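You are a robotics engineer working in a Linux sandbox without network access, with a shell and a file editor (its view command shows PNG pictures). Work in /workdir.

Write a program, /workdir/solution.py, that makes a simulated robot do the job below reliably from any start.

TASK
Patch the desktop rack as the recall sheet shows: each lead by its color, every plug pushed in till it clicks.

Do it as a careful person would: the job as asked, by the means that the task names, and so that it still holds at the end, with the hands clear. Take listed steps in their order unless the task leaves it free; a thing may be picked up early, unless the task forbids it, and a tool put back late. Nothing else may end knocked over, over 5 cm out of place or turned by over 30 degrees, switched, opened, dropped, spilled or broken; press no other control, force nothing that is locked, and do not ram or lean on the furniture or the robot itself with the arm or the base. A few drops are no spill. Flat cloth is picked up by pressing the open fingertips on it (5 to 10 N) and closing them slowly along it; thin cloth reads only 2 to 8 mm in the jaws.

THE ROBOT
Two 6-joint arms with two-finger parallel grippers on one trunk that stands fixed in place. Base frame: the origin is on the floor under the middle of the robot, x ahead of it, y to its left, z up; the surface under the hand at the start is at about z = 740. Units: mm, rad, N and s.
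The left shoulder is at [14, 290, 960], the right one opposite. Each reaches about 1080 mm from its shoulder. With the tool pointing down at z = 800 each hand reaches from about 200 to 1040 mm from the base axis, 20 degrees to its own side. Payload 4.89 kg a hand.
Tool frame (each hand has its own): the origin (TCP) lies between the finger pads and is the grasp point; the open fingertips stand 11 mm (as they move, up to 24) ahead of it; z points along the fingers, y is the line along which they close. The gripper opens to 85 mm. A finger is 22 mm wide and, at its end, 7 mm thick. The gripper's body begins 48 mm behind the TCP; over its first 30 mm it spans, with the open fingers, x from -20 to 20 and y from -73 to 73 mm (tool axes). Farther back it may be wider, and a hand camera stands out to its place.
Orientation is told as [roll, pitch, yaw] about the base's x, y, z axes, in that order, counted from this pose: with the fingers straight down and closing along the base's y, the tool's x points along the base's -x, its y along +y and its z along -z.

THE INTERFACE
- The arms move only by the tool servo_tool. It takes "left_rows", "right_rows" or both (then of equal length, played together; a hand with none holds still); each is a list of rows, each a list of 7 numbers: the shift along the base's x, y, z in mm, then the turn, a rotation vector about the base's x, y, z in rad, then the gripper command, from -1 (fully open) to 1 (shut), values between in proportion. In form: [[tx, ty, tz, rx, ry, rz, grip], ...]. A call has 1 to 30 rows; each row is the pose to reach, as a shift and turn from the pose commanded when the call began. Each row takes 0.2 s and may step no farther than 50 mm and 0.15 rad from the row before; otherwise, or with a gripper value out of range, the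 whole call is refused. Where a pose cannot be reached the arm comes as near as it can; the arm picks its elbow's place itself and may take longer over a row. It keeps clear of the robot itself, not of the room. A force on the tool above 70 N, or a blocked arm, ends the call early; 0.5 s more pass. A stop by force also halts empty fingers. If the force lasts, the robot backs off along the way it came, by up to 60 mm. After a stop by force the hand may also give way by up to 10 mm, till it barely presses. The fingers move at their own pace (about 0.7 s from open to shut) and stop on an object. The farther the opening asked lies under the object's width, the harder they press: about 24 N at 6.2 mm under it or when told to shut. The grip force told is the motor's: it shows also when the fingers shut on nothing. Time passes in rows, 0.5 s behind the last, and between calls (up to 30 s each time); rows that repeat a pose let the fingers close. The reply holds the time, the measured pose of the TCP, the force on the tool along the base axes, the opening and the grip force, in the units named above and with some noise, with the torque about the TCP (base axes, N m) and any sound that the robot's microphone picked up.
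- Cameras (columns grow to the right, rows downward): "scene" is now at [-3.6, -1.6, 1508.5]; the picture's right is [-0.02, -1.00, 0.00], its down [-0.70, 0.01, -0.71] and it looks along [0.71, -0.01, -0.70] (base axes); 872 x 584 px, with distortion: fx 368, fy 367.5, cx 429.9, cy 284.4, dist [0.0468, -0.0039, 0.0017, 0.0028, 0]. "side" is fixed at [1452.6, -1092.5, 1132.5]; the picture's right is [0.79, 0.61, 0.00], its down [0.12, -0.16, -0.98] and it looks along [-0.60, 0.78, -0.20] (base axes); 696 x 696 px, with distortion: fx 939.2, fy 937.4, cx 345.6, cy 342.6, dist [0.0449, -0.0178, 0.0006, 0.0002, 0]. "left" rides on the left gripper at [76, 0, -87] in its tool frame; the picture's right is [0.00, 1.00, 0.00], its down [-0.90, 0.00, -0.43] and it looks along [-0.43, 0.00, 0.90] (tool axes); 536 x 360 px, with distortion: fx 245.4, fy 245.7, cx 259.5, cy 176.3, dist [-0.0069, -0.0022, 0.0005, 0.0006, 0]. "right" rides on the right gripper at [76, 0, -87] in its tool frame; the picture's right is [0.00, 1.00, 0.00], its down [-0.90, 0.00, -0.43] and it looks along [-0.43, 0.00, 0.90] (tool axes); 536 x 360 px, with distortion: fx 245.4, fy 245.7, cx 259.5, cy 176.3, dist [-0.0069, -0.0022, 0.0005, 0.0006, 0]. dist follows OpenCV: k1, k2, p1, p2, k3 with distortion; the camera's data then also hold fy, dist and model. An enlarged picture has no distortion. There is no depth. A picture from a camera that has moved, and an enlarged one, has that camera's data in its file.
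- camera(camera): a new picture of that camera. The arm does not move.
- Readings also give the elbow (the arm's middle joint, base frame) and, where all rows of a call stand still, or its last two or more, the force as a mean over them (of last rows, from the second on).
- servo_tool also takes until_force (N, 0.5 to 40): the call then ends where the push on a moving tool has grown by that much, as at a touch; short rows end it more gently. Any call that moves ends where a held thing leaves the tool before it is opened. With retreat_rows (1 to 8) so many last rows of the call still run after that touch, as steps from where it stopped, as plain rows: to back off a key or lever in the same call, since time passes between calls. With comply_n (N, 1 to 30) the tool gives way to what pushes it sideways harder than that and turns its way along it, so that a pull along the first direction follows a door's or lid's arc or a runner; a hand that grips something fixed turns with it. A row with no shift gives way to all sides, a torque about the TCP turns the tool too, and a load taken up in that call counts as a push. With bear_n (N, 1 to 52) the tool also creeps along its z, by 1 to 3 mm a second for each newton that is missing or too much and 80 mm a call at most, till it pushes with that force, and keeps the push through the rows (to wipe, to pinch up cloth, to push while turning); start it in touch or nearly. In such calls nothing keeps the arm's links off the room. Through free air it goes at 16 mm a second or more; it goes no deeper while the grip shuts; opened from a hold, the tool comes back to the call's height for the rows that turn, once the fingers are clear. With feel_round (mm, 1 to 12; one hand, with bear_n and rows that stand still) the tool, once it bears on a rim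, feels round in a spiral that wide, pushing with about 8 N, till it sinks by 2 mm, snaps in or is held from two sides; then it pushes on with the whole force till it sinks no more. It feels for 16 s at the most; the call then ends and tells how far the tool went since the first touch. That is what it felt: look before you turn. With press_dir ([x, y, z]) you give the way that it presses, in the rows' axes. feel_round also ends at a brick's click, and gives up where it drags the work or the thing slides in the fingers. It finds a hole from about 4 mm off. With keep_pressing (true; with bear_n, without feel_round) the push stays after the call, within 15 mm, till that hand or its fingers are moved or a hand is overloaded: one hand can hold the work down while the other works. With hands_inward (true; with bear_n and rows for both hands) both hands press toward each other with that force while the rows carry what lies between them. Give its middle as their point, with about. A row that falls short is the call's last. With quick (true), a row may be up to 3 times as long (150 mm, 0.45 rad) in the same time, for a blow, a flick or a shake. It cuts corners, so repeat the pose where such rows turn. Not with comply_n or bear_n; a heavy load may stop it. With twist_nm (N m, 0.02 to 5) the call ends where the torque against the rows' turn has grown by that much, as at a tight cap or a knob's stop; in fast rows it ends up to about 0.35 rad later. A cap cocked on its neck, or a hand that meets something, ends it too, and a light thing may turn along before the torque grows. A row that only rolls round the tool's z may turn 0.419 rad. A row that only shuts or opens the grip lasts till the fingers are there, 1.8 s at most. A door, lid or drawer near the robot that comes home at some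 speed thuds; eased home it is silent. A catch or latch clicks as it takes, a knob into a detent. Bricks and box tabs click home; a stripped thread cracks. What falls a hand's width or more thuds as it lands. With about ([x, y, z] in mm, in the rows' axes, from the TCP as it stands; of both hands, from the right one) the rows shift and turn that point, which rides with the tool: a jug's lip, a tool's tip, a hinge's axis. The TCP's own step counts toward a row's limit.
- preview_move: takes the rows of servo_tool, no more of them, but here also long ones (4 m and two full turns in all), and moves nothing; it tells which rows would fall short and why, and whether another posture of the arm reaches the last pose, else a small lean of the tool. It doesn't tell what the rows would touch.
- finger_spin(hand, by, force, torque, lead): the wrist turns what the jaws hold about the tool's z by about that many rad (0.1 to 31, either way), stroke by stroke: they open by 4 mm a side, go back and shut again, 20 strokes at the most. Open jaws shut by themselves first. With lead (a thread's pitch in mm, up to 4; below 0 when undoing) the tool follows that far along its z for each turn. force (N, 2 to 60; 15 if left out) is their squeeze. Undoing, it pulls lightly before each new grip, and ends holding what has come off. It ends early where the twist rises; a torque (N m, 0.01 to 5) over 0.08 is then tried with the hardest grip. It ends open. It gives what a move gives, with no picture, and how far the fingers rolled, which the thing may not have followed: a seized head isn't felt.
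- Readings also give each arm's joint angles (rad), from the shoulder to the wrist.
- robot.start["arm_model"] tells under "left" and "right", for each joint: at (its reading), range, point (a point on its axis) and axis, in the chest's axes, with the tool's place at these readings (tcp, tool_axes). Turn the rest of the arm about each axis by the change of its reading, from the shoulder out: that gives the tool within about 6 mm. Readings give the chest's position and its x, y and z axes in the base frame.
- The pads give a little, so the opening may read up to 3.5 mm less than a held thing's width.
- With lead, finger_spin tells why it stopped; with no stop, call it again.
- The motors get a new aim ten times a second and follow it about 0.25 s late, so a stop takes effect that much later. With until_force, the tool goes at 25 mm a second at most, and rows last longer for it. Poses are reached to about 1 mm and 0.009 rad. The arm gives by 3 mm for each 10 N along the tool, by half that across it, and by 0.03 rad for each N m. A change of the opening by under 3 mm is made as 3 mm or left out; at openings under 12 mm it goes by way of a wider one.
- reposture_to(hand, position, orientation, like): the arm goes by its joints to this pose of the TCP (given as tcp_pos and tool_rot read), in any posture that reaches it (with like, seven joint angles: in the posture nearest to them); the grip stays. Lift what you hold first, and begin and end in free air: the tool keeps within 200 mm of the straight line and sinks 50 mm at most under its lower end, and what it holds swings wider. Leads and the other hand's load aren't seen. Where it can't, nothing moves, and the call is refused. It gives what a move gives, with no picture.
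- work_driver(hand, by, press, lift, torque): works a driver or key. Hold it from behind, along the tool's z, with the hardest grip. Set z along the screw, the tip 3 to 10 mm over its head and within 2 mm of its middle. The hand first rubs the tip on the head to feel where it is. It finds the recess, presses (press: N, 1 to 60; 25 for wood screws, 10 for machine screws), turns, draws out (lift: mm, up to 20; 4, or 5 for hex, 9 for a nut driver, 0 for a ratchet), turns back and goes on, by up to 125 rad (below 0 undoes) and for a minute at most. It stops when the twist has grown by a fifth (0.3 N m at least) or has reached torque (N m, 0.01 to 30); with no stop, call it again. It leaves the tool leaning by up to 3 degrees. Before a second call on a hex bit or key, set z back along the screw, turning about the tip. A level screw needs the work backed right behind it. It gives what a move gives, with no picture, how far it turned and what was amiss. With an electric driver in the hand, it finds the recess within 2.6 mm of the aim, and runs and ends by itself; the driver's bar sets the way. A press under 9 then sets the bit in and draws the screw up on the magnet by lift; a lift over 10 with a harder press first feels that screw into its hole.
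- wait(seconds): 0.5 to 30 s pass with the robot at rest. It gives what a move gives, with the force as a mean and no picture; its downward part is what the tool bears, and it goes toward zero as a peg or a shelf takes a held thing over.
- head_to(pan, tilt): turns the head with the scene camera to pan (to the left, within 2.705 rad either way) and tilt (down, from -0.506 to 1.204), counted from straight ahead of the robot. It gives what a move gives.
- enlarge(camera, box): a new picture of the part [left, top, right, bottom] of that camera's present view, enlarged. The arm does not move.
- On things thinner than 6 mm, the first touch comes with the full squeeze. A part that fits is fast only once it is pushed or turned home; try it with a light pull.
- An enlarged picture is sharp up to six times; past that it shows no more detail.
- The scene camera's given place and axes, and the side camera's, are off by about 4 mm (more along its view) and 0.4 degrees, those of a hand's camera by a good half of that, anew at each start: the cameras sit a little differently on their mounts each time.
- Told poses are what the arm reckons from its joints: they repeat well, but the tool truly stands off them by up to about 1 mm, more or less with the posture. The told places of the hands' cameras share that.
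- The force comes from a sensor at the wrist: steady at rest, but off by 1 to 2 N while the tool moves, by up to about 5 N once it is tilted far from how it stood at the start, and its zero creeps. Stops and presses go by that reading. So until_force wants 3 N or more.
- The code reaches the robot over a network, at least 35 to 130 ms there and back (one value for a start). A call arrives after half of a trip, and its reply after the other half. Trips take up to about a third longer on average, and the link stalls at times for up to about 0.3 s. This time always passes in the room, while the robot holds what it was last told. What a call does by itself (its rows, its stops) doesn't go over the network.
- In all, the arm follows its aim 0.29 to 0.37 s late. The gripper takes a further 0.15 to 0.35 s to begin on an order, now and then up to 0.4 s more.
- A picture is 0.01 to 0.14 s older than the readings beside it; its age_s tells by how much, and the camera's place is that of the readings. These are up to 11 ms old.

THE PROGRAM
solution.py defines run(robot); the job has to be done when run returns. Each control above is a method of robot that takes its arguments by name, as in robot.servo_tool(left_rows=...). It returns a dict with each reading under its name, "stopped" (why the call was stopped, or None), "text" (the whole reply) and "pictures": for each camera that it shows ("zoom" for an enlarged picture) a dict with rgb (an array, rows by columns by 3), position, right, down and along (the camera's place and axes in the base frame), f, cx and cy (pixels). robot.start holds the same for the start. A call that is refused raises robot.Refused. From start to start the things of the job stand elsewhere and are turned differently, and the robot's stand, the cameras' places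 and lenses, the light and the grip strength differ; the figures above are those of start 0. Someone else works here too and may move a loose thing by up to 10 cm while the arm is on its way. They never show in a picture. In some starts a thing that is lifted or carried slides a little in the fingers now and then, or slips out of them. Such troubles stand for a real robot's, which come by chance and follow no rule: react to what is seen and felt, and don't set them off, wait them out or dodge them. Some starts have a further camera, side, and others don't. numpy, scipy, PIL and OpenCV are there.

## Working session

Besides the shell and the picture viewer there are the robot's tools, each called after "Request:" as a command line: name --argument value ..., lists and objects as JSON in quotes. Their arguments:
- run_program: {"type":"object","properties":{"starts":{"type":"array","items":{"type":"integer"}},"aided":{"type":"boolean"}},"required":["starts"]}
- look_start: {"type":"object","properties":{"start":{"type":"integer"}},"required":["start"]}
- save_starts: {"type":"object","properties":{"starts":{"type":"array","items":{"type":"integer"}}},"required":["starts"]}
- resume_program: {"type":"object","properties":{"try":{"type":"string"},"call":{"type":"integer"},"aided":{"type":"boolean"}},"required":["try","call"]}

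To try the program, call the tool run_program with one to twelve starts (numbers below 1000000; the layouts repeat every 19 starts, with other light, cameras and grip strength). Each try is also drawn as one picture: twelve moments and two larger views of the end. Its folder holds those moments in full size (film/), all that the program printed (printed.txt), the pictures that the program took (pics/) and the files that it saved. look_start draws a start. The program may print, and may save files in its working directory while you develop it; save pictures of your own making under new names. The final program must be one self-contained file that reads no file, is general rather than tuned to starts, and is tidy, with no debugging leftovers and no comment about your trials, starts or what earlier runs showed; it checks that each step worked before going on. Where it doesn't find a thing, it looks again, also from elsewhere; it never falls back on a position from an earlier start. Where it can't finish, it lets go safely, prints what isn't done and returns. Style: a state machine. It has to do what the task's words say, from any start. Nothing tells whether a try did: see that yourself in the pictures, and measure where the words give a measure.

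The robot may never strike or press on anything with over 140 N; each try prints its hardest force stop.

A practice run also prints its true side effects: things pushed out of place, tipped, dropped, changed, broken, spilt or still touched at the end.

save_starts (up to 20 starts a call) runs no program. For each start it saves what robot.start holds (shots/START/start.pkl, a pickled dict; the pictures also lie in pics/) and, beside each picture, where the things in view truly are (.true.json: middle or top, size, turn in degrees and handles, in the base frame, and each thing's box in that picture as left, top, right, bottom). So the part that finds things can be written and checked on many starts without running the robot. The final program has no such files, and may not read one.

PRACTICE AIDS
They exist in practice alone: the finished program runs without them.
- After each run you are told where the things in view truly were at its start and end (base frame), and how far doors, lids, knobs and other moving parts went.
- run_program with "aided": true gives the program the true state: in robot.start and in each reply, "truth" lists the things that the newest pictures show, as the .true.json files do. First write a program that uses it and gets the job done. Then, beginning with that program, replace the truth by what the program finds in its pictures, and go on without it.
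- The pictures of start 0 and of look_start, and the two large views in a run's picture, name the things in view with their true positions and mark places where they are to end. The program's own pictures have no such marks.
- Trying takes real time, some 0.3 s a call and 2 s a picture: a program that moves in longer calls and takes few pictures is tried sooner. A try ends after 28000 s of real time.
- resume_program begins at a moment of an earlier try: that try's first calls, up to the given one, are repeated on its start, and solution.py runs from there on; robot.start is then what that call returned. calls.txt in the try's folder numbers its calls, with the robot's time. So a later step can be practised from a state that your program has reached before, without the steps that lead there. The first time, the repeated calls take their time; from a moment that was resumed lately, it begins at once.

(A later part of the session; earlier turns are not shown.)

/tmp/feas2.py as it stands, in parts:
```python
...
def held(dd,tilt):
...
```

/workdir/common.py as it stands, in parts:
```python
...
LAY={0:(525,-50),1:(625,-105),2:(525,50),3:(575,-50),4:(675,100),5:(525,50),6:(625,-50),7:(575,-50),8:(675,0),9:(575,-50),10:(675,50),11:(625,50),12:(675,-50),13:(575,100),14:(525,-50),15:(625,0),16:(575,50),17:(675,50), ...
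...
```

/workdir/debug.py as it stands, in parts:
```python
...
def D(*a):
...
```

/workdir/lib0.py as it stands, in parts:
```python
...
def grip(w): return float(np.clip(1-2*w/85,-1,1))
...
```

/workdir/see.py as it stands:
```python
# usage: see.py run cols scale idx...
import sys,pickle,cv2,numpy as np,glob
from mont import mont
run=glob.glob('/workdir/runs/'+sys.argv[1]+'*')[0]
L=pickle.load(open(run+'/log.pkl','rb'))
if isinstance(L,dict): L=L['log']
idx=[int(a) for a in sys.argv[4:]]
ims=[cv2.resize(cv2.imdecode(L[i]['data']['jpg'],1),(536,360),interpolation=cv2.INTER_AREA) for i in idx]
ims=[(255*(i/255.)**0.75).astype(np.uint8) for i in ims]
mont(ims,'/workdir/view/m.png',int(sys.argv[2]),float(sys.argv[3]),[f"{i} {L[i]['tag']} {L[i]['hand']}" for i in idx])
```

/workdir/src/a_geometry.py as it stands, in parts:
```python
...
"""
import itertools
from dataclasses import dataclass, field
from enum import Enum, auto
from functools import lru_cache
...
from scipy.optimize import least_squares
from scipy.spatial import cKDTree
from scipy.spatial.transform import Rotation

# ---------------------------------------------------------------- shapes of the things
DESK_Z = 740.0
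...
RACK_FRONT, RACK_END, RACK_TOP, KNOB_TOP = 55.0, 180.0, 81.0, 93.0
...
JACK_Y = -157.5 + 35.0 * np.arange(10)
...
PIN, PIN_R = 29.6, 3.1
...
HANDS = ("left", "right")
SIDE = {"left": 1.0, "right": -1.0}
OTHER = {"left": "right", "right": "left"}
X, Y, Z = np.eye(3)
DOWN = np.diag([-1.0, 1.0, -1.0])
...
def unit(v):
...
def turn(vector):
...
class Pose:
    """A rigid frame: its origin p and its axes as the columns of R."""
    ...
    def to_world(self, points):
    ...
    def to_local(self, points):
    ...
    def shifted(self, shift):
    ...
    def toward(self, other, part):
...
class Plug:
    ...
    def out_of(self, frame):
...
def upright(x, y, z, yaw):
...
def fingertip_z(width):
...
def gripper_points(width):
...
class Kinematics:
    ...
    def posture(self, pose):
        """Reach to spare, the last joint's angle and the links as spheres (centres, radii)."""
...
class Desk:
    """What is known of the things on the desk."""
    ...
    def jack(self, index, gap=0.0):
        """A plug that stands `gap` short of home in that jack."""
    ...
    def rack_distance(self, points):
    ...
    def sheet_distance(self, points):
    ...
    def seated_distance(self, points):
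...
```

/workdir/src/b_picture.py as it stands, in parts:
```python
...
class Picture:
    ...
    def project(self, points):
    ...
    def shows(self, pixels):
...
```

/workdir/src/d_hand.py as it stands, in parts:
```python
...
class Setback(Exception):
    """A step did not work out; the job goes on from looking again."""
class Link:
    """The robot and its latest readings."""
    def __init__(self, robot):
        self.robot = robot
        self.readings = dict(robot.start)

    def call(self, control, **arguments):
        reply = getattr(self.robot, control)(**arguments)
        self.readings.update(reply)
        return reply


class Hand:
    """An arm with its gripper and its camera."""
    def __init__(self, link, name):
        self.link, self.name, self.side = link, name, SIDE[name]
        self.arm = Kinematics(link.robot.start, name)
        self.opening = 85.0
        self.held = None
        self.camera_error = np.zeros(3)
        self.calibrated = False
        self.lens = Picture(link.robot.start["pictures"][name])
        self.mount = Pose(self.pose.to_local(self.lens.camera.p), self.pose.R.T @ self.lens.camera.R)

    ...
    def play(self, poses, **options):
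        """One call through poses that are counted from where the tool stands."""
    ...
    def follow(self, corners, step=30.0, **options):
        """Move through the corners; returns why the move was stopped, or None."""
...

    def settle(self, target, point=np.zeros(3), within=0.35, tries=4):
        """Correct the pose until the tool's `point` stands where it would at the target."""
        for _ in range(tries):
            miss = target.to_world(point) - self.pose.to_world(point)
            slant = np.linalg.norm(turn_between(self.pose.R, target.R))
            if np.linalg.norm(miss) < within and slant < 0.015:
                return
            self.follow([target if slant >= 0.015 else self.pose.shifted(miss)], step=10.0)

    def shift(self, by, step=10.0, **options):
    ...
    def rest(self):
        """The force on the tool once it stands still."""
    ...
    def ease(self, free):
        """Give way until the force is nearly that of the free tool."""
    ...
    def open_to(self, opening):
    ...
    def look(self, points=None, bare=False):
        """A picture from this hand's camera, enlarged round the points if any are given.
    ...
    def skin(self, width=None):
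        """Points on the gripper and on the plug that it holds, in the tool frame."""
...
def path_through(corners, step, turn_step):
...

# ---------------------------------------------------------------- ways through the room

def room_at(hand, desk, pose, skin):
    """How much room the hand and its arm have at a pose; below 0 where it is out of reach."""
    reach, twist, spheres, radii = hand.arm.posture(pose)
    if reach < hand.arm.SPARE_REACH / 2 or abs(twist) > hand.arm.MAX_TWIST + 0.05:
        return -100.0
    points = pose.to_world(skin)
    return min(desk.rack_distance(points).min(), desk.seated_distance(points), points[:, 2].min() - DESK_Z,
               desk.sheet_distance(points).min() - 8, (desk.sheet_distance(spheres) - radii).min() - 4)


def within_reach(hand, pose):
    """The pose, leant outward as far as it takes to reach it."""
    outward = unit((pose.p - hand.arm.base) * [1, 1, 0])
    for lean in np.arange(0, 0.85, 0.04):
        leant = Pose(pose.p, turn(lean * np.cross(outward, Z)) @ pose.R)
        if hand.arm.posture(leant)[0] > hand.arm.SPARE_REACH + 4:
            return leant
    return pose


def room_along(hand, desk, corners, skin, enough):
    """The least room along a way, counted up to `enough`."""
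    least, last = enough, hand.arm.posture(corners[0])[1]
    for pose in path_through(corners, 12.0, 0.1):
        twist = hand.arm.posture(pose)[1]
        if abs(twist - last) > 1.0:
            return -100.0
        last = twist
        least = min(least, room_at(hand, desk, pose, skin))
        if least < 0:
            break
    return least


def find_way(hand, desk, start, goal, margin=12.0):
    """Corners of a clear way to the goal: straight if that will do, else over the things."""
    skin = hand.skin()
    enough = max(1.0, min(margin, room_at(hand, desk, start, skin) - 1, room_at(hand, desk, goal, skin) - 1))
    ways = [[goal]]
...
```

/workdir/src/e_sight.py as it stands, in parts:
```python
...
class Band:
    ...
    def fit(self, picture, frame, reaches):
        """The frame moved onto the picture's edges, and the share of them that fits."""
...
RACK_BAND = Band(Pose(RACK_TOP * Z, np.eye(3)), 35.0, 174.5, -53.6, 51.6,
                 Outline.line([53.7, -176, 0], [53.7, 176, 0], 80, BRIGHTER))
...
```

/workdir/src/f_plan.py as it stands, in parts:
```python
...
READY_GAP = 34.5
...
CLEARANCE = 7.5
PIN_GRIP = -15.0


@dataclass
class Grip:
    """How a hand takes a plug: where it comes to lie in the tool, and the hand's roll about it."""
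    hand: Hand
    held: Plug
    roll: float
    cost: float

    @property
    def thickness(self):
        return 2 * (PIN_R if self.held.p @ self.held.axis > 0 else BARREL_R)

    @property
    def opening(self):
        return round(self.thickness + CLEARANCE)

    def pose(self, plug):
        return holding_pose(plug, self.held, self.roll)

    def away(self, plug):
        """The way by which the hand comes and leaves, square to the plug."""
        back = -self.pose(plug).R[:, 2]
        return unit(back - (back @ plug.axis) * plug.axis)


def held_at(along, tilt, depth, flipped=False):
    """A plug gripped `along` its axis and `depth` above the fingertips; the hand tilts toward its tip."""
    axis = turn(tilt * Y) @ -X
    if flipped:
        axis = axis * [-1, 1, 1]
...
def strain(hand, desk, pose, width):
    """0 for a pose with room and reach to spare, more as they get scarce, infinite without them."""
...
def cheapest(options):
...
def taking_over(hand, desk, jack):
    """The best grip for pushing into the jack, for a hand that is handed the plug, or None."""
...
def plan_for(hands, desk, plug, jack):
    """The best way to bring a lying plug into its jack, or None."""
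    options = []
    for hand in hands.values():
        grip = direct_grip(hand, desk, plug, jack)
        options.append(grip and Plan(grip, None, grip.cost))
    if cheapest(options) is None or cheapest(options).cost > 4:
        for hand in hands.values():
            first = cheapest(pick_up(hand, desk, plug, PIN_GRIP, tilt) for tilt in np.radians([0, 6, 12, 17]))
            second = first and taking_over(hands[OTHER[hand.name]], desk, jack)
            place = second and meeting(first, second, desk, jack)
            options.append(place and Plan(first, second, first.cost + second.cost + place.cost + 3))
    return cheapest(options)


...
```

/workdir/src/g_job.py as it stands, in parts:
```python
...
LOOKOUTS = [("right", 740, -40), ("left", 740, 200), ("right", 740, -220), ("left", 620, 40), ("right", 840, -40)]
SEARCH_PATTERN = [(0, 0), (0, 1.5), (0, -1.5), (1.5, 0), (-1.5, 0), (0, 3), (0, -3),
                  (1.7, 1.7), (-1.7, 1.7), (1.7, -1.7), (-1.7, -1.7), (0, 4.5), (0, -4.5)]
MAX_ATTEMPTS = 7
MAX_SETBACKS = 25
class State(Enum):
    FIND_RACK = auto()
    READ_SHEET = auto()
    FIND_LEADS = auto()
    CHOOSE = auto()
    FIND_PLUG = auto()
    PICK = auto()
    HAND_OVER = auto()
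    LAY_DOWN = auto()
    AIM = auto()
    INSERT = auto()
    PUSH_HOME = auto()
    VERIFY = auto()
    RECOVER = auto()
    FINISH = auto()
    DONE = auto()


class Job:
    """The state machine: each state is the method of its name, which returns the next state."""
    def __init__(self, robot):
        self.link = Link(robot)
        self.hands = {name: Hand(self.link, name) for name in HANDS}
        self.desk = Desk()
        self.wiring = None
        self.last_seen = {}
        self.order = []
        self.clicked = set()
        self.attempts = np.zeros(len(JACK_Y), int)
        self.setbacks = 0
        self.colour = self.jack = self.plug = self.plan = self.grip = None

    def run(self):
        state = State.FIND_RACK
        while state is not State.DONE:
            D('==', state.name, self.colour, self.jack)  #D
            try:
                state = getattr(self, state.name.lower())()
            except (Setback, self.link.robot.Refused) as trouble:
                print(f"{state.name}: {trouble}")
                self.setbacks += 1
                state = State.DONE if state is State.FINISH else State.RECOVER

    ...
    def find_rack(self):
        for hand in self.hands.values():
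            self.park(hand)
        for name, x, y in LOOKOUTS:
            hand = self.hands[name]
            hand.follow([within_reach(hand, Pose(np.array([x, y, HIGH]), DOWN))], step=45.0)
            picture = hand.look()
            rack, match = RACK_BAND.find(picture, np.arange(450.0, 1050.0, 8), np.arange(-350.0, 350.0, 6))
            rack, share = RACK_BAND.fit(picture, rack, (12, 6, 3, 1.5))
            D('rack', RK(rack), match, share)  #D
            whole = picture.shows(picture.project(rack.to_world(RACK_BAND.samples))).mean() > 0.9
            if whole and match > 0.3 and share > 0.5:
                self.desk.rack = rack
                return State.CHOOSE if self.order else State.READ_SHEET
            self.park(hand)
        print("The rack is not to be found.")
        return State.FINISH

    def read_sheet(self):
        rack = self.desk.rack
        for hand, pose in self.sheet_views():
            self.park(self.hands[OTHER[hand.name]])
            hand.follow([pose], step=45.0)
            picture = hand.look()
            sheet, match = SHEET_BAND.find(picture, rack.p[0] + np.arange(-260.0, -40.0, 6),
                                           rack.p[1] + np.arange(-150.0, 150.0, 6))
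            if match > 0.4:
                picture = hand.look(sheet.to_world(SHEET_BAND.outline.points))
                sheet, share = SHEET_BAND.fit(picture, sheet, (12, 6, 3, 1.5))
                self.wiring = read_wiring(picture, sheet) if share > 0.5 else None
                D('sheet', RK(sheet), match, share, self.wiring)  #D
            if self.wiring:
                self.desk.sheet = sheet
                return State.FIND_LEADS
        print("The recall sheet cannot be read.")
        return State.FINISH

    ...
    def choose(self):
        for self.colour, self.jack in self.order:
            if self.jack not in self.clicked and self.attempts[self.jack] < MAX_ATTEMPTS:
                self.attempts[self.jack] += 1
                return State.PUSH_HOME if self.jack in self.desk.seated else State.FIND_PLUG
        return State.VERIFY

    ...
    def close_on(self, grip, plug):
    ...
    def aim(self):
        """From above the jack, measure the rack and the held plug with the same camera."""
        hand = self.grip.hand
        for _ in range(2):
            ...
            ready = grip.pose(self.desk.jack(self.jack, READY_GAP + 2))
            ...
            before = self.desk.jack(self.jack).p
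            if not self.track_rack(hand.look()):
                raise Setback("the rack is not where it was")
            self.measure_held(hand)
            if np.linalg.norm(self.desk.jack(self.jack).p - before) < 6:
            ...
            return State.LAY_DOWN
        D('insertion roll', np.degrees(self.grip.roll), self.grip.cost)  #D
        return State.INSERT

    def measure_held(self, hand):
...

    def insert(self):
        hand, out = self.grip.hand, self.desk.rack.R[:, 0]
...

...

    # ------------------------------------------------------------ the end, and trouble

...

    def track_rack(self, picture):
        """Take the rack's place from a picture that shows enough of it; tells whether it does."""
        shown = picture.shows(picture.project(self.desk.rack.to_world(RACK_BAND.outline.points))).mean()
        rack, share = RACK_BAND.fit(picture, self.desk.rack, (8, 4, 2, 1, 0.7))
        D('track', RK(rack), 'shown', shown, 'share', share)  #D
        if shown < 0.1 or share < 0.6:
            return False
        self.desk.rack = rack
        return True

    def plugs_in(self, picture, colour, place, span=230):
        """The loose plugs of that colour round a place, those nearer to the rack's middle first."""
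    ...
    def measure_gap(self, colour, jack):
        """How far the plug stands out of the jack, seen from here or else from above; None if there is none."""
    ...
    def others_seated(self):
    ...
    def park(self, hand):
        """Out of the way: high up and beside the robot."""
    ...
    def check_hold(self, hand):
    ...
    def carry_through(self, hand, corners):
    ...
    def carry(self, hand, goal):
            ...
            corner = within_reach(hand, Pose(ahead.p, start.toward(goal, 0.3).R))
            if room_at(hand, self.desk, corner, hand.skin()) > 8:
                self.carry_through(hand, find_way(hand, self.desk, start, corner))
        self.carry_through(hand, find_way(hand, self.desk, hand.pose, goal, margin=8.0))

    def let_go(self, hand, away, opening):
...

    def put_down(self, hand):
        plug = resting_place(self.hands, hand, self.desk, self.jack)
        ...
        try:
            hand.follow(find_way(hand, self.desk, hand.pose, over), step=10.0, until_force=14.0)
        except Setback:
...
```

View /workdir/view/m.png

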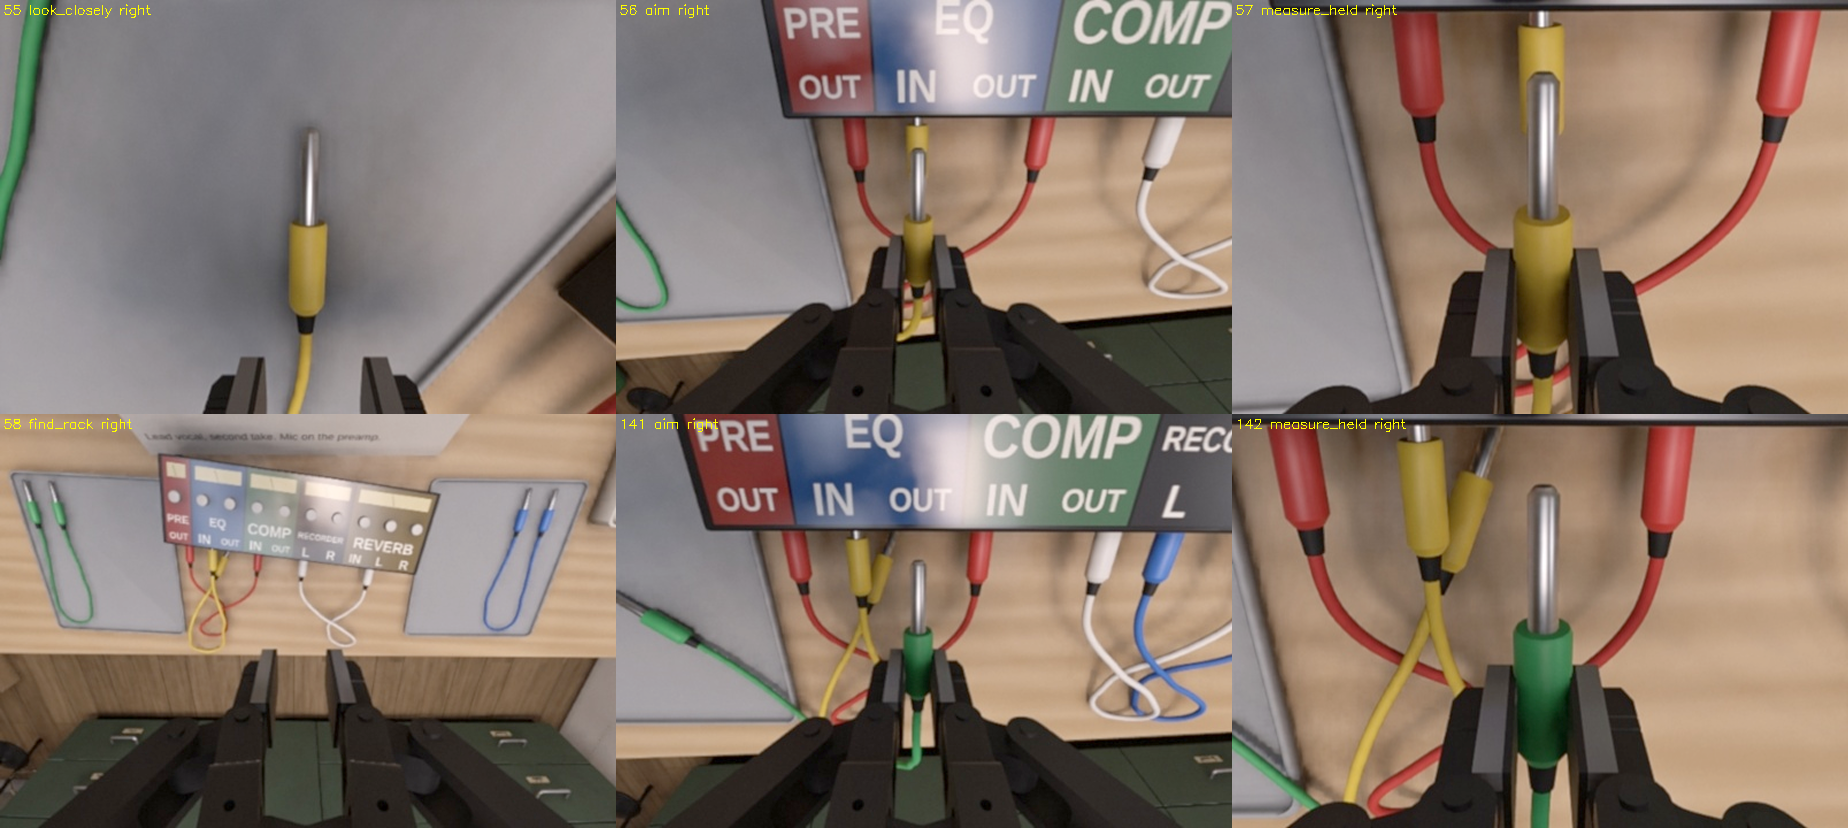

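```bash
cd /workdir
python3 - <<'EOF'
import re
p='/workdir/src/d_hand.py'
s=open(p).read()
i=s.index('# ---------------------------------------------------------------- ways through the room')
s=s[:i]+'''# ---------------------------------------------------------------- ways through the room

class Body:
    """The room that an arm and its gripper take up at one pose."""

    def __init__(self, hand, pose, width):
        self.centres, self.radii = hand.arm.posture(pose)[2:]
        self.skin = cKDTree(pose.to_world(gripper_points(round(width))))

    def distance(self, other):
        return min((cdist(self.centres, other.centres) - self.radii[:, None] - other.radii).min(),
                   (other.skin.query(self.centres)[0] - self.radii).min(),
                   (self.skin.query(other.centres)[0] - other.radii).min(),
                   self.skin.query(other.skin.data[::2])[0].min())


def within_reach(hand, pose):
    """The pose, leant outward as far as it takes to reach it."""
    outward = unit((pose.p - hand.arm.base) * [1, 1, 0])
    for lean in np.arange(0, 0.85, 0.04):
        leant = Pose(pose.p, turn(lean * np.cross(outward, Z)) @ pose.R)
        if hand.arm.posture(leant)[0] > hand.arm.SPARE_REACH + 4:
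            return leant
    return pose


class Room:
    """The room that a hand has between the things on the desk and the other arm."""

    def __init__(self, hand, desk):
        self.hand, self.desk, self.skin = hand, desk, hand.skin()
        self.other = Body(hand.partner, hand.partner.pose, hand.partner.width)

    def at(self, pose):
        """How much there is at a pose; below 0 where the pose is out of reach."""
        hand, desk = self.hand, self.desk
        reach, twist, spheres, radii = hand.arm.posture(pose)
        if reach < hand.arm.SPARE_REACH / 2 or abs(twist) > hand.arm.MAX_TWIST + 0.05:
            return -100.0
        points = pose.to_world(self.skin)
        return min(desk.rack_distance(points).min(), desk.seated_distance(points), points[:, 2].min() - DESK_Z,
                   desk.sheet_distance(points).min() - 8, (desk.sheet_distance(spheres) - radii).min() - 4,
                   Body(hand, pose, hand.width).distance(self.other) - 8)

    def along(self, corners, enough):
        """The least along a way, counted up to `enough`."""
        least, last = enough, self.hand.arm.posture(corners[0])[1]
        for pose in path_through(corners, 12.0, 0.1):
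            twist = self.hand.arm.posture(pose)[1]
            if abs(twist - last) > 1.0:
                return -100.0
            last = twist
            least = min(least, self.at(pose))
            if least < min(enough, 4.0):
                break
        return least

    def way_to(self, goal, margin=12.0):
        """Corners of a clear way to the goal: straight if that will do, else over the things."""
        hand, start = self.hand, self.hand.pose
        enough = min(margin, self.at(start) - 1, self.at(goal) - 1)
        ways = [[goal]]
        for height in (0, 835, 870, 930, 1000, 1070, 1130):
            height = max(height, start.p[2], goal.p[2])
            up, over = (within_reach(hand, Pose(np.array([*pose.p[:2], height]), pose.R)) for pose in (start, goal))
            level = within_reach(hand, Pose((up.p + over.p) / 2, DOWN))
            bends = [within_reach(hand, Pose(np.array([a.p[0], b.p[1], height]), up.toward(over, 0.5).R))
                     for a, b in ((up, over), (over, up))]
            ways += [[up, over, goal], [up, level, over, goal]] + [[up, bend, over, goal] for bend in bends]
        rooms = []
        for way in ways if self.at(goal) > 0 else []:
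            rooms.append(self.along([start, *way], enough))
            if rooms[-1] >= enough:
                return way
        if max(rooms, default=0.0) < 4.0:
            raise Setback(f"there is no clear way for the {hand.name} arm")
        return ways[int(np.argmax(rooms))]


def travel(hand, desk, goal, step=30.0):
    """Go to the goal by a clear way."""
    for _ in range(3):
        if hand.follow(Room(hand, desk).way_to(goal), step):
            raise Setback(f"the {hand.name} hand was stopped on its way")
        if np.linalg.norm(hand.pose.p - goal.p) < 5:
            return
        D('fell short', hand.name, hand.pose.p, goal.p, hand.force)  #D
    raise Setback(f"the {hand.name} hand did not get where it should")
'''
s=s.replace("""        self.held = None
        self.camera_error""","""        self.held = self.partner = None
        self.camera_error""")
s=s.replace("within=0.35, tries=4","within=0.5, tries=3")
open(p,'w').write(s)

p='/workdir/src/a_geometry.py'
s=open(p).read()
s=s.replace("from scipy.spatial import cKDTree\n","from scipy.spatial import cKDTree\nfrom scipy.spatial.distance import cdist\n")
s=s.replace('OTHER = {"left": "right", "right": "left"}\n','')
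open(p,'w').write(s)

p='/workdir/src/f_plan.py'
s=open(p).read()
s=s.replace("taking_over(hands[OTHER[hand.name]], desk, jack)","taking_over(hand.partner, desk, jack)")
s=s.replace('''@dataclass
class Meeting:''','''@dataclass
class Press:
    """The pose in which a hand's shut fingers rest on the rack's top."""
    pose: Pose
    cost: float


def holding_down(grip, desk, jack):
    """How the other hand best holds the rack down while this grip pushes into the jack, or None."""
    hand, options = grip.hand.partner, []
    pushing = [Body(grip.hand, grip.pose(desk.jack(jack, gap)).shifted(up * Z), 20)
               for gap, up in ((0, 0), (READY_GAP, 0), (10, 40))]
    places = np.unique(np.clip(JACK_Y[jack] + hand.side * np.arange(110.0, 260.0, 30), -166, 166))
    for y, roll, tilt in itertools.product(places, np.radians([0, 12, 24, 34]), np.radians([0, 12, 24])):
        R = desk.rack.R @ turn(-hand.side * roll * X) @ turn(-tilt * Y) @ DOWN
        pose = Pose(desk.rack.to_world([PRESS_X, y, RACK_TOP]) - fingertip_z(0) * R[:, 2], R)
        cost = abs(y - JACK_Y[jack]) / 100 + (roll / 0.4) ** 2 + (tilt / 0.3) ** 2
        options.append(Press(pose, cost + strain(hand, desk, pose.shifted(15 * Z), 0)))
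    best = None
    for option in sorted(options, key=lambda option: option.cost):
        if option.cost < (best.cost if best else np.inf):
            apart = min(Body(hand, option.pose, 0).distance(body) for body in pushing)
            option.cost += 4 * max(0, 1 - (apart - 15) / 35) ** 2 if apart > 15 else np.inf
            best = cheapest([best, option])
    return best


@dataclass
class Meeting:''')
s=s.replace("PIN_GRIP = -15.0\n","PIN_GRIP = -15.0\nPRESS_X = 29.0\n")
open(p,'w').write(s)
EOF
cat t_plan2.py | head -60; cat build.py
```

```text
from common import *
st=pickle.load(open('shots/4/start.pkl','rb'))
class R: start=st
link=Link(R); H={n:Hand(link,n) for n in HANDS}
for lay in (4,10,12):
    sx,sy=LAY[lay]; desk=Desk(upright(840,sy,740,0),upright(sx+99,sy,740,0))
    for j in range(2,7):
        for h in H.values():
            res=[]
            for (d,t),r in itertools.product(BARREL_GRIPS,np.radians([0,8,15,21,26,30,36])):
                held=held_at(d,t,5); P0,P1=(holding_pose(desk.jack(j,g),held,-h.side*r) for g in (34.5,0))
                a=[h.arm.posture(P) for P in (P0,P1)]
                sh=min((desk.sheet_distance(x[2])-x[3]).min() for x in a); rk=desk.rack_distance(P1.to_world(gripper_points(20))).min()
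                res.append((min(a[0][0]-8,sh-8,(rk-1)*6),round(a[0][0]),round(sh),round(rk,1),d,round(np.degrees(t)),round(np.degrees(r))))
            res.sort(reverse=True)
            if res[0][0]>-25: print(lay,j,h.name,[tuple(float(v) for v in r[1:]) for r in res[:2]])
import sys,glob
final='--final' in sys.argv
parts=sorted(glob.glob('/workdir/src/[a-y]_*.py'))
src='\n\n'.join(open(f).read().strip('\n')+'\n' for f in parts)
if final:
    src='\n'.join(l for l in src.split('\n') if not l.rstrip().endswith('#D'))
else:
    for extra in ['/workdir/debug.py']+[a for a in sys.argv[1:] if a.endswith('.py')]:
        src+='\n\n'+open(extra).read()
open('/workdir/solution.py','w').write(src)
compile(src,'solution.py','exec')
print(len(src.split('\n')),'lines')
```

```bash
cd /workdir; python3 - <<'EOF'
p='/workdir/src/g_job.py'
s=open(p).read()
s=s.replace("self.hands[OTHER[hand.name]]","hand.partner")
s=s.replace('''SEARCH_PATTERN = [(0, 0), (0, 1.5), (0, -1.5), (1.5, 0), (-1.5, 0), (0, 3), (0, -3),
                  (1.7, 1.7), (-1.7, 1.7), (1.7, -1.7), (-1.7, -1.7), (0, 4.5), (0, -4.5)]
''','''HOLD_DOWN = 30.0
''')
s=s.replace('''    INSERT = auto()
    PUSH_HOME = auto()
''','''    STEADY = auto()
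    INSERT = auto()
    PUSH = auto()
    REGRIP = auto()
''')
s=s.replace('''        self.desk = Desk()
        self.wiring = None''','''        self.hands["left"].partner, self.hands["right"].partner = self.hands["right"], self.hands["left"]
        self.desk = Desk()
        self.wiring = None''')
s=s.replace('''        self.setbacks = 0
        self.colour = self.jack = self.plug = self.plan = self.grip = None

    def run(self):
        state = State.FIND_RACK
        while state is not State.DONE:
            D('==', state.name, self.colour, self.jack)  #D
''','''        self.setbacks = self.misses = 0
        self.colour = self.jack = self.plug = self.plan = self.grip = None
        self.pressing = self.free = None

    def run(self, state=State.FIND_RACK):
        while state is not State.DONE:
            SNAP(self, state)  #D
''')
s=s.replace("state = State.DONE if state is State.FINISH else State.RECOVER",
 "state = State.DONE if state is State.FINISH or self.setbacks > MAX_SETBACKS + 2 else State.RECOVER")
s=s.replace("return State.PUSH_HOME if self.jack","self.misses = 0\n                return State.REGRIP if self.jack")
s=s.replace('''        D('insertion roll', np.degrees(self.grip.roll), self.grip.cost)  #D
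        return State.INSERT
''','''        D('insertion roll', np.degrees(self.grip.roll), self.grip.cost)  #D
        return State.STEADY
''')
a=s.index("    def insert(self):"); b=s.index("    # ------------------------------------------------------------ the end, and trouble")
s=s[:a]+'''    def steady(self):
        """Hold the rack down with the other hand, as it slides more easily than a plug goes home."""
        hand, press = self.grip.hand.partner, holding_down(self.grip, self.desk, self.jack)
        if press is None:
            raise Setback("the other hand cannot hold the rack")
        hand.open_to(0.0)
        travel(hand, self.desk, press.pose.shifted(14 * Z), step=40.0)
        free, self.pressing = hand.force, hand
        reply = hand.play([hand.pose] * 2, bear_n=HOLD_DOWN, press_dir=[0, 0, -1], keep_pressing=True)
        D('press', self.desk.rack.to_local(press.pose.p), 'at', hand.pose.p - press.pose.p, hand.force - free, press.cost)  #D
        if (hand.force - free)[2] < HOLD_DOWN / 2 or abs(hand.pose.p[2] - press.pose.p[2]) > 6:
            raise Setback("the other hand does not bear on the rack")
        return State.PUSH if self.jack in self.desk.seated else State.INSERT

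    def insert(self):
        """Bring the pin into the mouth of the jack, feeling round for it if it meets the rim."""
        hand, out = self.grip.hand, self.desk.rack.R[:, 0]
        ready, tip = self.grip.pose(self.desk.jack(self.jack, READY_GAP)), hand.held.at(-PIN)
        aim = ready  #D
        ready = ready.shifted(TEST_OFFSET(self))  #D
        self.carry_through(hand, [ready.shifted(25 * Z + out), ready])
        hand.settle(ready, tip)
        self.free = hand.rest()
        off = lambda: self.desk.rack.R.T @ (hand.pose.to_world(tip) - aim.to_world(tip))  #D
        D('ready', off())  #D
        hand.shift(-13.5 * out, step=1.5, until_force=8.0)
        D('probe depth', PIN - self.gap(), 'F', hand.force - self.free, 'at', off())  #D
        self.check_hold(hand)
        if self.gap() > PIN - 6.5:
            hand.play([hand.pose] * 2, bear_n=9.0, feel_round=3.0, press_dir=[*map(float, -out)])
            D('felt depth', PIN - self.gap(), 'F', hand.force - self.free, 'at', off())  #D
            self.check_hold(hand)
        if self.gap() > PIN - 6.5:
            hand.follow([ready], step=5.0)
            self.misses += 1
            self.lift_off()
            return State.AIM if self.misses < 3 else State.LAY_DOWN
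        self.desk.seated[self.jack] = self.colour
        sideways = hand.rest() - self.free
        hand.shift(0.25 * (sideways - (sideways @ out) * out))
        D('eased', sideways, '->', hand.force - self.free, 'at', off())  #D
        return State.PUSH

    def push(self):
        """Push until the plug clicks, or as far as the hand may, and take both hands away."""
        hand, out = self.grip.hand, self.desk.rack.R[:, 0]
        room = min(self.desk.rack_distance(hand.pose.shifted(-way * out).to_world(hand.skin()[:-12])).min() + way
                   for way in (0.0, max(self.gap(), 0.0)))
        way, clicks = min(self.gap(), room - 1) + 5.0, self.link.clicks
        for _ in range(4):
            reply = hand.play([hand.pose.shifted(-part * way * out) for part in (0.33, 0.67, 1.0, 1.0, 1.0)])
            D('push', way, 'gap', self.gap(), 'F', hand.force - self.free, self.link.clicks - clicks, 'room', room, 'other', hand.partner.force)  #D
            if self.link.clicks > clicks:
                self.clicked.add(self.jack)
            if self.jack in self.clicked or reply["stopped"] or (hand.force - self.free) @ out > 24:
                break
            way = 3.0
        hand.ease(self.free)
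        self.leave_plug(hand)
        self.lift_off()
        return State.CHOOSE

    def regrip(self):
        """Take anew a plug that stands in its jack short of home."""
        gap = self.measure_gap(self.colour, self.jack)
        if gap is None:
            del self.desk.seated[self.jack]
            return State.CHOOSE
        if gap < 1.0 and self.attempts[self.jack] > 2:
            self.clicked.add(self.jack)
            return State.CHOOSE
        grip = cheapest(taking_over(hand, self.others_seated(), self.jack) for hand in self.hands.values())
        if grip is None:
            raise Setback(f"no hand reaches jack {self.jack + 1}")
        hand, plug = grip.hand, self.desk.jack(self.jack, gap)
        pose, away = grip.pose(plug), grip.away(plug)
        self.park(hand.partner)
        hand.open_to(grip.opening + 3)
        travel(hand, self.desk, pose.shifted(25 * away + 2 * plug.axis), step=15.0)
        hand.settle(pose.shifted(16 * away), within=0.6)
        if hand.shift(-16 * away, step=3.0, until_force=5.0):
            hand.shift(30 * away)
            raise Setback("the hand met something beside the plug")
        hand.settle(pose, within=0.6)
        self.free = hand.rest()
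        self.close_on(grip, plug)
        return State.STEADY

    def gap(self):
        """How far the held plug stands short of home."""
        hand, home = self.grip.hand, self.desk.jack(self.jack)
        return (hand.held.out_of(hand.pose).p - home.p) @ home.axis

'''+s[b:]
s=s.replace('''        for hand in self.hands.values():
            if hand.held is not None and hand.width > 3.0:
                self.put_down(hand)
            hand.held = None
''','''        self.lift_off()
        for hand in self.hands.values():
            if hand.held is not None and hand.width > 3.0:
                (self.leave_plug if self.jack in self.desk.seated else self.put_down)(hand)
            hand.held = None
''')
s=s.replace('''    def put_down(self, hand):''','''    def leave_plug(self, hand):
        plug = self.desk.jack(self.jack)
        self.let_go(hand, unit(self.grip.away(plug) + 0.15 * plug.axis), self.grip.opening)

    def lift_off(self):
        """Take the hand that holds the rack down away."""
        hand, self.pressing = self.pressing, None
        if hand is not None:
            hand.shift(30 * Z)
            self.park(hand)

    def put_down(self, hand):''')
s=s.replace("if room_at(hand, self.desk, corner, hand.skin()) > 8:","if Room(hand, self.desk).at(corner) > 8:")
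s=s.replace("find_way(hand, self.desk, start, corner)","Room(hand, self.desk).way_to(corner)")
s=s.replace("find_way(hand, self.desk, hand.pose, goal, margin=8.0)","Room(hand, self.desk).way_to(goal, margin=8.0)")
s=s.replace("find_way(hand, self.desk, hand.pose, over)","Room(hand, self.desk).way_to(over)")
s=s.replace('''        picture = hand.look()
        self.track_rack(picture)
        return hand, picture''','''        picture = hand.look()
        self.track_rack(picture)
        return hand, picture''')
a=s.index("    def track_rack(self, picture):"); b=s.index("    def plugs_in(")
s=s[:a]+'''    def track_rack(self, picture):
        """Take the rack's place from a picture, if it shows enough of it."""
        shown = picture.shows(picture.project(self.desk.rack.to_world(RACK_BAND.outline.points))).mean()
        if shown > 0.1:
            rack, share = RACK_BAND.fit(picture, self.desk.rack, (8, 4, 2, 1, 0.7))
            D('track', RK(rack), 'shown', shown, 'share', share)  #D
            if share < 0.6:
                raise Setback("the rack is not where it was")
            self.desk.rack = rack

'''+s[b:]
s=s.replace('''            if not self.track_rack(hand.look()):
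                raise Setback("the rack is not where it was")
''','''            self.track_rack(hand.look())
''')
open(p,'w').write(s)

p='/workdir/src/d_hand.py'
s=open(p).read()
s=s.replace('''        self.readings = dict(robot.start)
''','''        self.readings = dict(robot.start)
        self.clicks = 0
''')
s=s.replace('''        self.readings.update(reply)
''','''        self.readings.update(reply)
        self.clicks += bool(re.search(r"heard:.*(snap|click)", reply["text"]))
''')
open(p,'w').write(s)
p='/workdir/src/a_geometry.py'
s=open(p).read()
s=s.replace("import itertools\n","import itertools\nimport re\n")
open(p,'w').write(s)
EOF
cat > debug.py <<'EOF'
import pickle, sys, traceback, io, copy, time as _time
np.set_printoptions(suppress=True, precision=1, linewidth=200)
LOG=[]; CALLS=[]; SNAPS={}; CUR={'calls':0,'pics':0,'time':0,'t0':_time.time()}; OUT=[]
def D(*a):
    OUT.append(' '.join([f"[{CUR['calls']} t{CUR['time']:.0f} p{len(LOG)-1}]"]+[str(round(float(x),2) if isinstance(x,(float,np.floating)) else x) for x in a]))
_print=print
def print(*a): D('!!',*a); _print(OUT[-1])
def PL(p): return f"<{p.p} yaw {np.degrees(np.arctan2(p.axis[1],p.axis[0])):.1f} pitch {np.degrees(np.arcsin(p.axis[2])):.1f}>"
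def HL(h): return f"<d {-h.p@h.axis+ (h.axis[2]*fingertip_z(12)):.1f} y {h.p[1]:.2f} depth {fingertip_z(12)-(h.p[2]-h.p[0]/h.axis[0]*h.axis[2]):.1f} tilt {np.degrees(np.arcsin(h.axis[2])):.1f} yaw {np.degrees(h.axis[1]):.1f}>"
def RK(r): return f"<{r.p} {np.degrees(np.arctan2(r.R[1,0],r.R[0,0])):.2f}>"
def TEST_OFFSET(job): return np.zeros(3)
class _P(pickle.Pickler):
    def persistent_id(self,o):
        if o is CUR.get('robot'): return 'robot'
        if isinstance(o,np.ndarray) and o.size>20000: return 'big'
        if isinstance(o,type) and globals().get(o.__name__) is o and o.__module__==Job.__module__: return 'class:'+o.__name__
        if isinstance(o,State): return 'state:'+o.name
def SNAP(job,state):
    D('==',state.name,job.colour,job.jack)
    f=io.BytesIO()
    try: _P(f).dump((job,state)); SNAPS[CUR['calls'],state.name]=f.getvalue()
    except Exception as e: D('snap failed',e)
def UNSNAP(blob,robot):
    class U(pickle.Unpickler):
        def persistent_load(self,k): return robot if k=='robot' else None if k=='big' else State[k[6:]] if k.startswith('state:') else globals()[k[6:]]
    return U(io.BytesIO(blob)).load()
_call=Link.call
def call(self,control,**a):
    r=_call(self,control,**a); CUR['calls']+=1; CUR['time']=r.get('time',CUR['time'])
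    if control in('camera','enlarge'):
        n=a['camera']; d=dict(r['pictures']['zoom' if control=='enlarge' else n]); rgb=d.pop('rgb')
        d['jpg']=cv2.imencode('.jpg',np.ascontiguousarray(rgb[...,2::-1]),[1,95])[1]
        f=sys._getframe(2)
        e=dict(tag=f.f_code.co_name,data=d,hand=n,call=CUR['calls'],truth=r.get('truth'))
        if n in HANDS: e.update(p=np.array(r.get(n+'_tcp_pos',self.readings[n+'_tcp_pos'])),R=Rotation.from_euler('xyz',self.readings[n+'_tool_rot']).as_matrix()@DOWN,width=self.readings[n+'_width'])
        LOG.append(e)
    else:
        CALLS.append((CUR['calls'],control,a,r['text']))
        extra=[l for l in r['text'].split('\n') if not l.startswith(('left_','right_','time','chest','head')) and 'joints allow' not in l and 'as much as was asked' not in l]
        if extra: D('  reply:',' '.join(extra)[:300])
    return r
Link.call=call
_run=run
def run(robot):
    CUR['robot']=robot
    try: _run(robot)
    except Exception: traceback.print_exc(file=sys.stdout); OUT.append(traceback.format_exc())
    finally:
        _print('calls',CUR['calls'],'pics',len(LOG),'real s',round(_time.time()-CUR['t0']))
        pickle.dump(dict(log=LOG,calls=CALLS,snaps=SNAPS),open('log.pkl','wb')); open('debug.txt','w').write('\n'.join(OUT)+'\n')
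EOF
cat > x_off.py <<'EOF'
def TEST_OFFSET(job):
    k=len(job.clicked)
    return np.zeros(3) if job.misses else np.array([0,*[(0,0),(0,2.5),(0,-2.5),(2.5,0),(0,0),(-2,2),(0,0),(0,3.5),(0,0),(0,0)][k]],float)
EOF
cat > t_press.py <<'EOF'
from common import *
def D(*a): pass
st=pickle.load(open('shots/4/start.pkl','rb'))
class R: start=st
link=Link(R); H={n:Hand(link,n) for n in HANDS}
H['left'].partner=H['right'];H['right'].partner=H['left']
for lay in (0,14,1,13,4,12,8):
    sx,sy=LAY[lay]; desk=Desk(upright(min(840,sx+195),sy,740,0),upright(sx+99,sy,740,0))
    for j in range(10):
        out=[]
        for h in H.values():
            g=taking_over(h,desk,j)
            if g and g.cost<8:
                t=time.time(); p=holding_down(g,desk,j)
                out.append(f"{h.name[0]} g{g.cost:.1f} r{np.degrees(g.roll):.0f} -> "+(f"dy {desk.rack.to_local(p.pose.to_world([0,0,24]))[1]-JACK_Y[j]:.0f} z{np.round(p.pose.R[:2,2],2)} c{p.cost:.1f}" if p else 'NONE'))
        print(lay,j,' | '.join(out))
print(time.time()-t)
EOF
python3 t_press.py
```

```text
0 0 l g3.0 r-33 -> dy -9 z[0.21 0.4 ] c3.6 | r g0.0 r0 -> dy 170 z[0. 0.] c1.7
0 1 l g1.6 r-27 -> dy -44 z[0.21 0.2 ] c2.3 | r g0.0 r0 -> dy 170 z[0. 0.] c1.7
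0 2 l g0.9 r-15 -> dy -79 z[0.21 0.2 ] c2.6 | r g0.0 r0 -> dy 170 z[0. 0.] c1.7
0 3 l g0.4 r-8 -> dy -114 z[0.21 0.2 ] c1.9 | r g0.0 r0 -> dy 170 z[0. 0.] c1.7
0 4 l g0.1 r-8 -> dy -148 z[0. 0.] c1.5 | r g0.0 r0 -> dy 170 z[0. 0.] c1.7
0 5 l g0.1 r-0 -> dy -170 z[0. 0.] c1.7 | r g0.0 r0 -> dy 140 z[ 0.   -0.21] c1.7
0 6 l g0.0 r-0 -> dy -170 z[0. 0.] c1.7 | r g0.0 r0 -> dy 114 z[ 0.21 -0.2 ] c2.1
0 7 l g0.0 r-0 -> dy -170 z[0. 0.] c1.7 | r g0.1 r8 -> dy 79 z[ 0.21 -0.2 ] c2.6
0 8 l g0.0 r-0 -> dy -170 z[0. 0.] c1.7 | r g0.2 r8 -> dy 44 z[ 0.21 -0.4 ] c4.0
0 9 l g0.0 r-0 -> dy -170 z[0. 0.] c1.7 | r g0.5 r8 -> NONE
14 0 l g3.0 r-33 -> dy -9 z[0.21 0.4 ] c3.6 | r g0.0 r0 -> dy 170 z[0. 0.] c1.7
14 1 l g1.6 r-27 -> dy -44 z[0.21 0.2 ] c2.3 | r g0.0 r0 -> dy 170 z[0. 0.] c1.7
14 2 l g0.9 r-15 -> dy -79 z[0.21 0.2 ] c2.6 | r g0.0 r0 -> dy 170 z[0. 0.] c1.7
14 3 l g0.4 r-8 -> dy -114 z[0.21 0.2 ] c1.9 | r g0.0 r0 -> dy 170 z[0. 0.] c1.7
14 4 l g0.1 r-8 -> dy -148 z[0. 0.] c1.5 | r g0.0 r0 -> dy 170 z[0. 0.] c1.7
14 5 l g0.1 r-0 -> dy -170 z[0. 0.] c1.7 | r g0.0 r0 -> dy 140 z[ 0.   -0.21] c1.7
14 6 l g0.0 r-0 -> dy -170 z[0. 0.] c1.7 | r g0.0 r0 -> dy 114 z[ 0.21 -0.2 ] c2.1
14 7 l g0.0 r-0 -> dy -170 z[0. 0.] c1.7 | r g0.1 r8 -> dy 79 z[ 0.21 -0.2 ] c2.6
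14 8 l g0.0 r-0 -> dy -170 z[0. 0.] c1.7 | r g0.2 r8 -> dy 44 z[ 0.21 -0.4 ] c4.0
14 9 l g0.0 r-0 -> dy -170 z[0. 0.] c1.7 | r g0.5 r8 -> NONE
1 0 r g0.0 r0 -> dy 140 z[ 0.21 -0.2 ] c2.2
1 1 r g0.0 r0 -> dy 140 z[0.21 0.  ] c2.1
1 2 r g0.1 r8 -> dy 110 z[ 0.21 -0.2 ] c1.9
1 3 r g0.2 r0 -> dy 140 z[ 0.   -0.21] c1.8
1 4 r g0.3 r8 -> dy 140 z[ 0.   -0.21] c1.7
1 5 l g6.8 r-39 -> dy -110 z[0. 0.] c1.1 | r g0.7 r15 -> dy 140 z[0. 0.] c1.4
1 6 l g4.2 r-27 -> dy -110 z[0.   0.21] c1.4 | r g1.5 r21 -> dy 114 z[ 0.   -0.21] c1.4
1 7 l g2.8 r-27 -> dy -110 z[0.   0.21] c1.4 | r g3.1 r21 -> dy 79 z[ 0.21 -0.2 ] c2.4
1 8 l g1.7 r-15 -> dy -140 z[0. 0.] c1.5
1 9 l g0.9 r-21 -> dy -140 z[0. 0.] c1.4
13 0 l g1.1 r-21 -> dy -9 z[0.21 0.55] c5.6 | r g0.1 r8 -> dy 140 z[0. 0.] c1.7
13 1 l g0.5 r-8 -> dy -44 z[0.21 0.4 ] c4.7 | r g0.3 r8 -> dy 140 z[0. 0.] c1.7
13 2 l g0.3 r-8 -> dy -79 z[0.21 0.2 ] c3.1 | r g0.4 r8 -> dy 140 z[ 0.   -0.21] c1.7
13 3 l g0.1 r-8 -> dy -110 z[0.21 0.2 ] c1.9 | r g0.8 r15 -> dy 140 z[0. 0.] c1.4
13 4 l g0.0 r-0 -> dy -140 z[0.   0.21] c1.7 | r g1.4 r21 -> dy 140 z[0. 0.] c1.4
13 5 l g0.0 r-0 -> dy -170 z[0. 0.] c1.7 | r g2.6 r33 -> dy 110 z[0. 0.] c1.1
13 6 l g0.0 r-0 -> dy -170 z[0. 0.] c1.7 | r g4.3 r33 -> dy 114 z[0. 0.] c1.1
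13 7 l g0.0 r-0 -> dy -170 z[0. 0.] c1.7 | r g7.1 r39 -> dy 79 z[ 0.   -0.21] c1.1
13 8 l g0.0 r-0 -> dy -170 z[0. 0.] c1.7
13 9 l g0.0 r-0 -> dy -140 z[0.   0.21] c1.7
4 0 r g1.5 r21 -> dy 140 z[0. 0.] c1.4
4 1 r g3.2 r27 -> dy 110 z[ 0.   -0.21] c1.4
4 2 r g4.6 r21 -> dy 140 z[0. 0.] c1.4
4 3 l g4.9 r-39 -> dy -110 z[0. 0.] c1.1 | r g7.3 r39 -> dy 110 z[0. 0.] c1.1
4 4 l g2.4 r-27 -> dy -110 z[0.   0.21] c1.4
4 5 l g1.2 r-21 -> dy -110 z[0.   0.21] c1.6
4 6 l g0.7 r-15 -> dy -110 z[0.21 0.2 ] c1.9
4 7 l g0.3 r-8 -> dy -140 z[0.21 0.  ] c1.9
4 8 l g0.2 r-0 -> dy -140 z[0.21 0.2 ] c2.2
4 9 l g0.2 r-0 -> dy -170 z[0.21 0.2 ] c2.5
12 0 r g0.3 r8 -> dy 110 z[ 0.21 -0.2 ] c2.0
12 1 r g0.4 r8 -> dy 140 z[0.21 0.  ] c1.9
12 2 r g0.9 r15 -> dy 140 z[ 0.   -0.21] c1.7
12 3 r g1.3 r15 -> dy 140 z[ 0.   -0.21] c1.7
12 4 r g2.0 r15 -> dy 140 z[0. 0.] c1.5
12 5 l g6.5 r-39 -> dy -110 z[0. 0.] c1.1 | r g3.0 r27 -> dy 110 z[ 0.   -0.21] c1.4
12 6 l g4.0 r-27 -> dy -110 z[0.   0.21] c1.4 | r g5.1 r39 -> dy 110 z[0. 0.] c1.1
12 7 l g2.7 r-15 -> dy -140 z[0. 0.] c1.6
12 8 l g1.7 r-15 -> dy -140 z[0. 0.] c1.5
12 9 l g1.0 r-21 -> dy -110 z[0.   0.21] c1.5
8 0 r g0.6 r15 -> dy 110 z[ 0.21 -0.2 ] c1.9
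8 1 r g1.0 r8 -> dy 140 z[ 0.   -0.21] c1.7
8 2 r g1.4 r15 -> dy 140 z[0. 0.] c1.7
8 3 r g2.3 r15 -> dy 140 z[0. 0.] c1.5
8 4 l g5.0 r-33 -> dy -110 z[0. 0.] c1.2 | r g3.4 r27 -> dy 110 z[ 0.   -0.21] c1.4
8 5 l g3.4 r-27 -> dy -110 z[0.   0.21] c1.4 | r g5.0 r33 -> dy 110 z[0. 0.] c1.2
8 6 l g2.3 r-15 -> dy -140 z[0. 0.] c1.5
8 7 l g1.4 r-15 -> dy -140 z[0. 0.] c1.7
8 8 l g1.0 r-8 -> dy -140 z[0.   0.21] c1.7
8 9 l g0.6 r-15 -> dy -110 z[0.21 0.2 ] c1.9
0.27787351608276367
```

```bash
cd /workdir; python3 build.py x_off.py
```

```text
1658 lines
```

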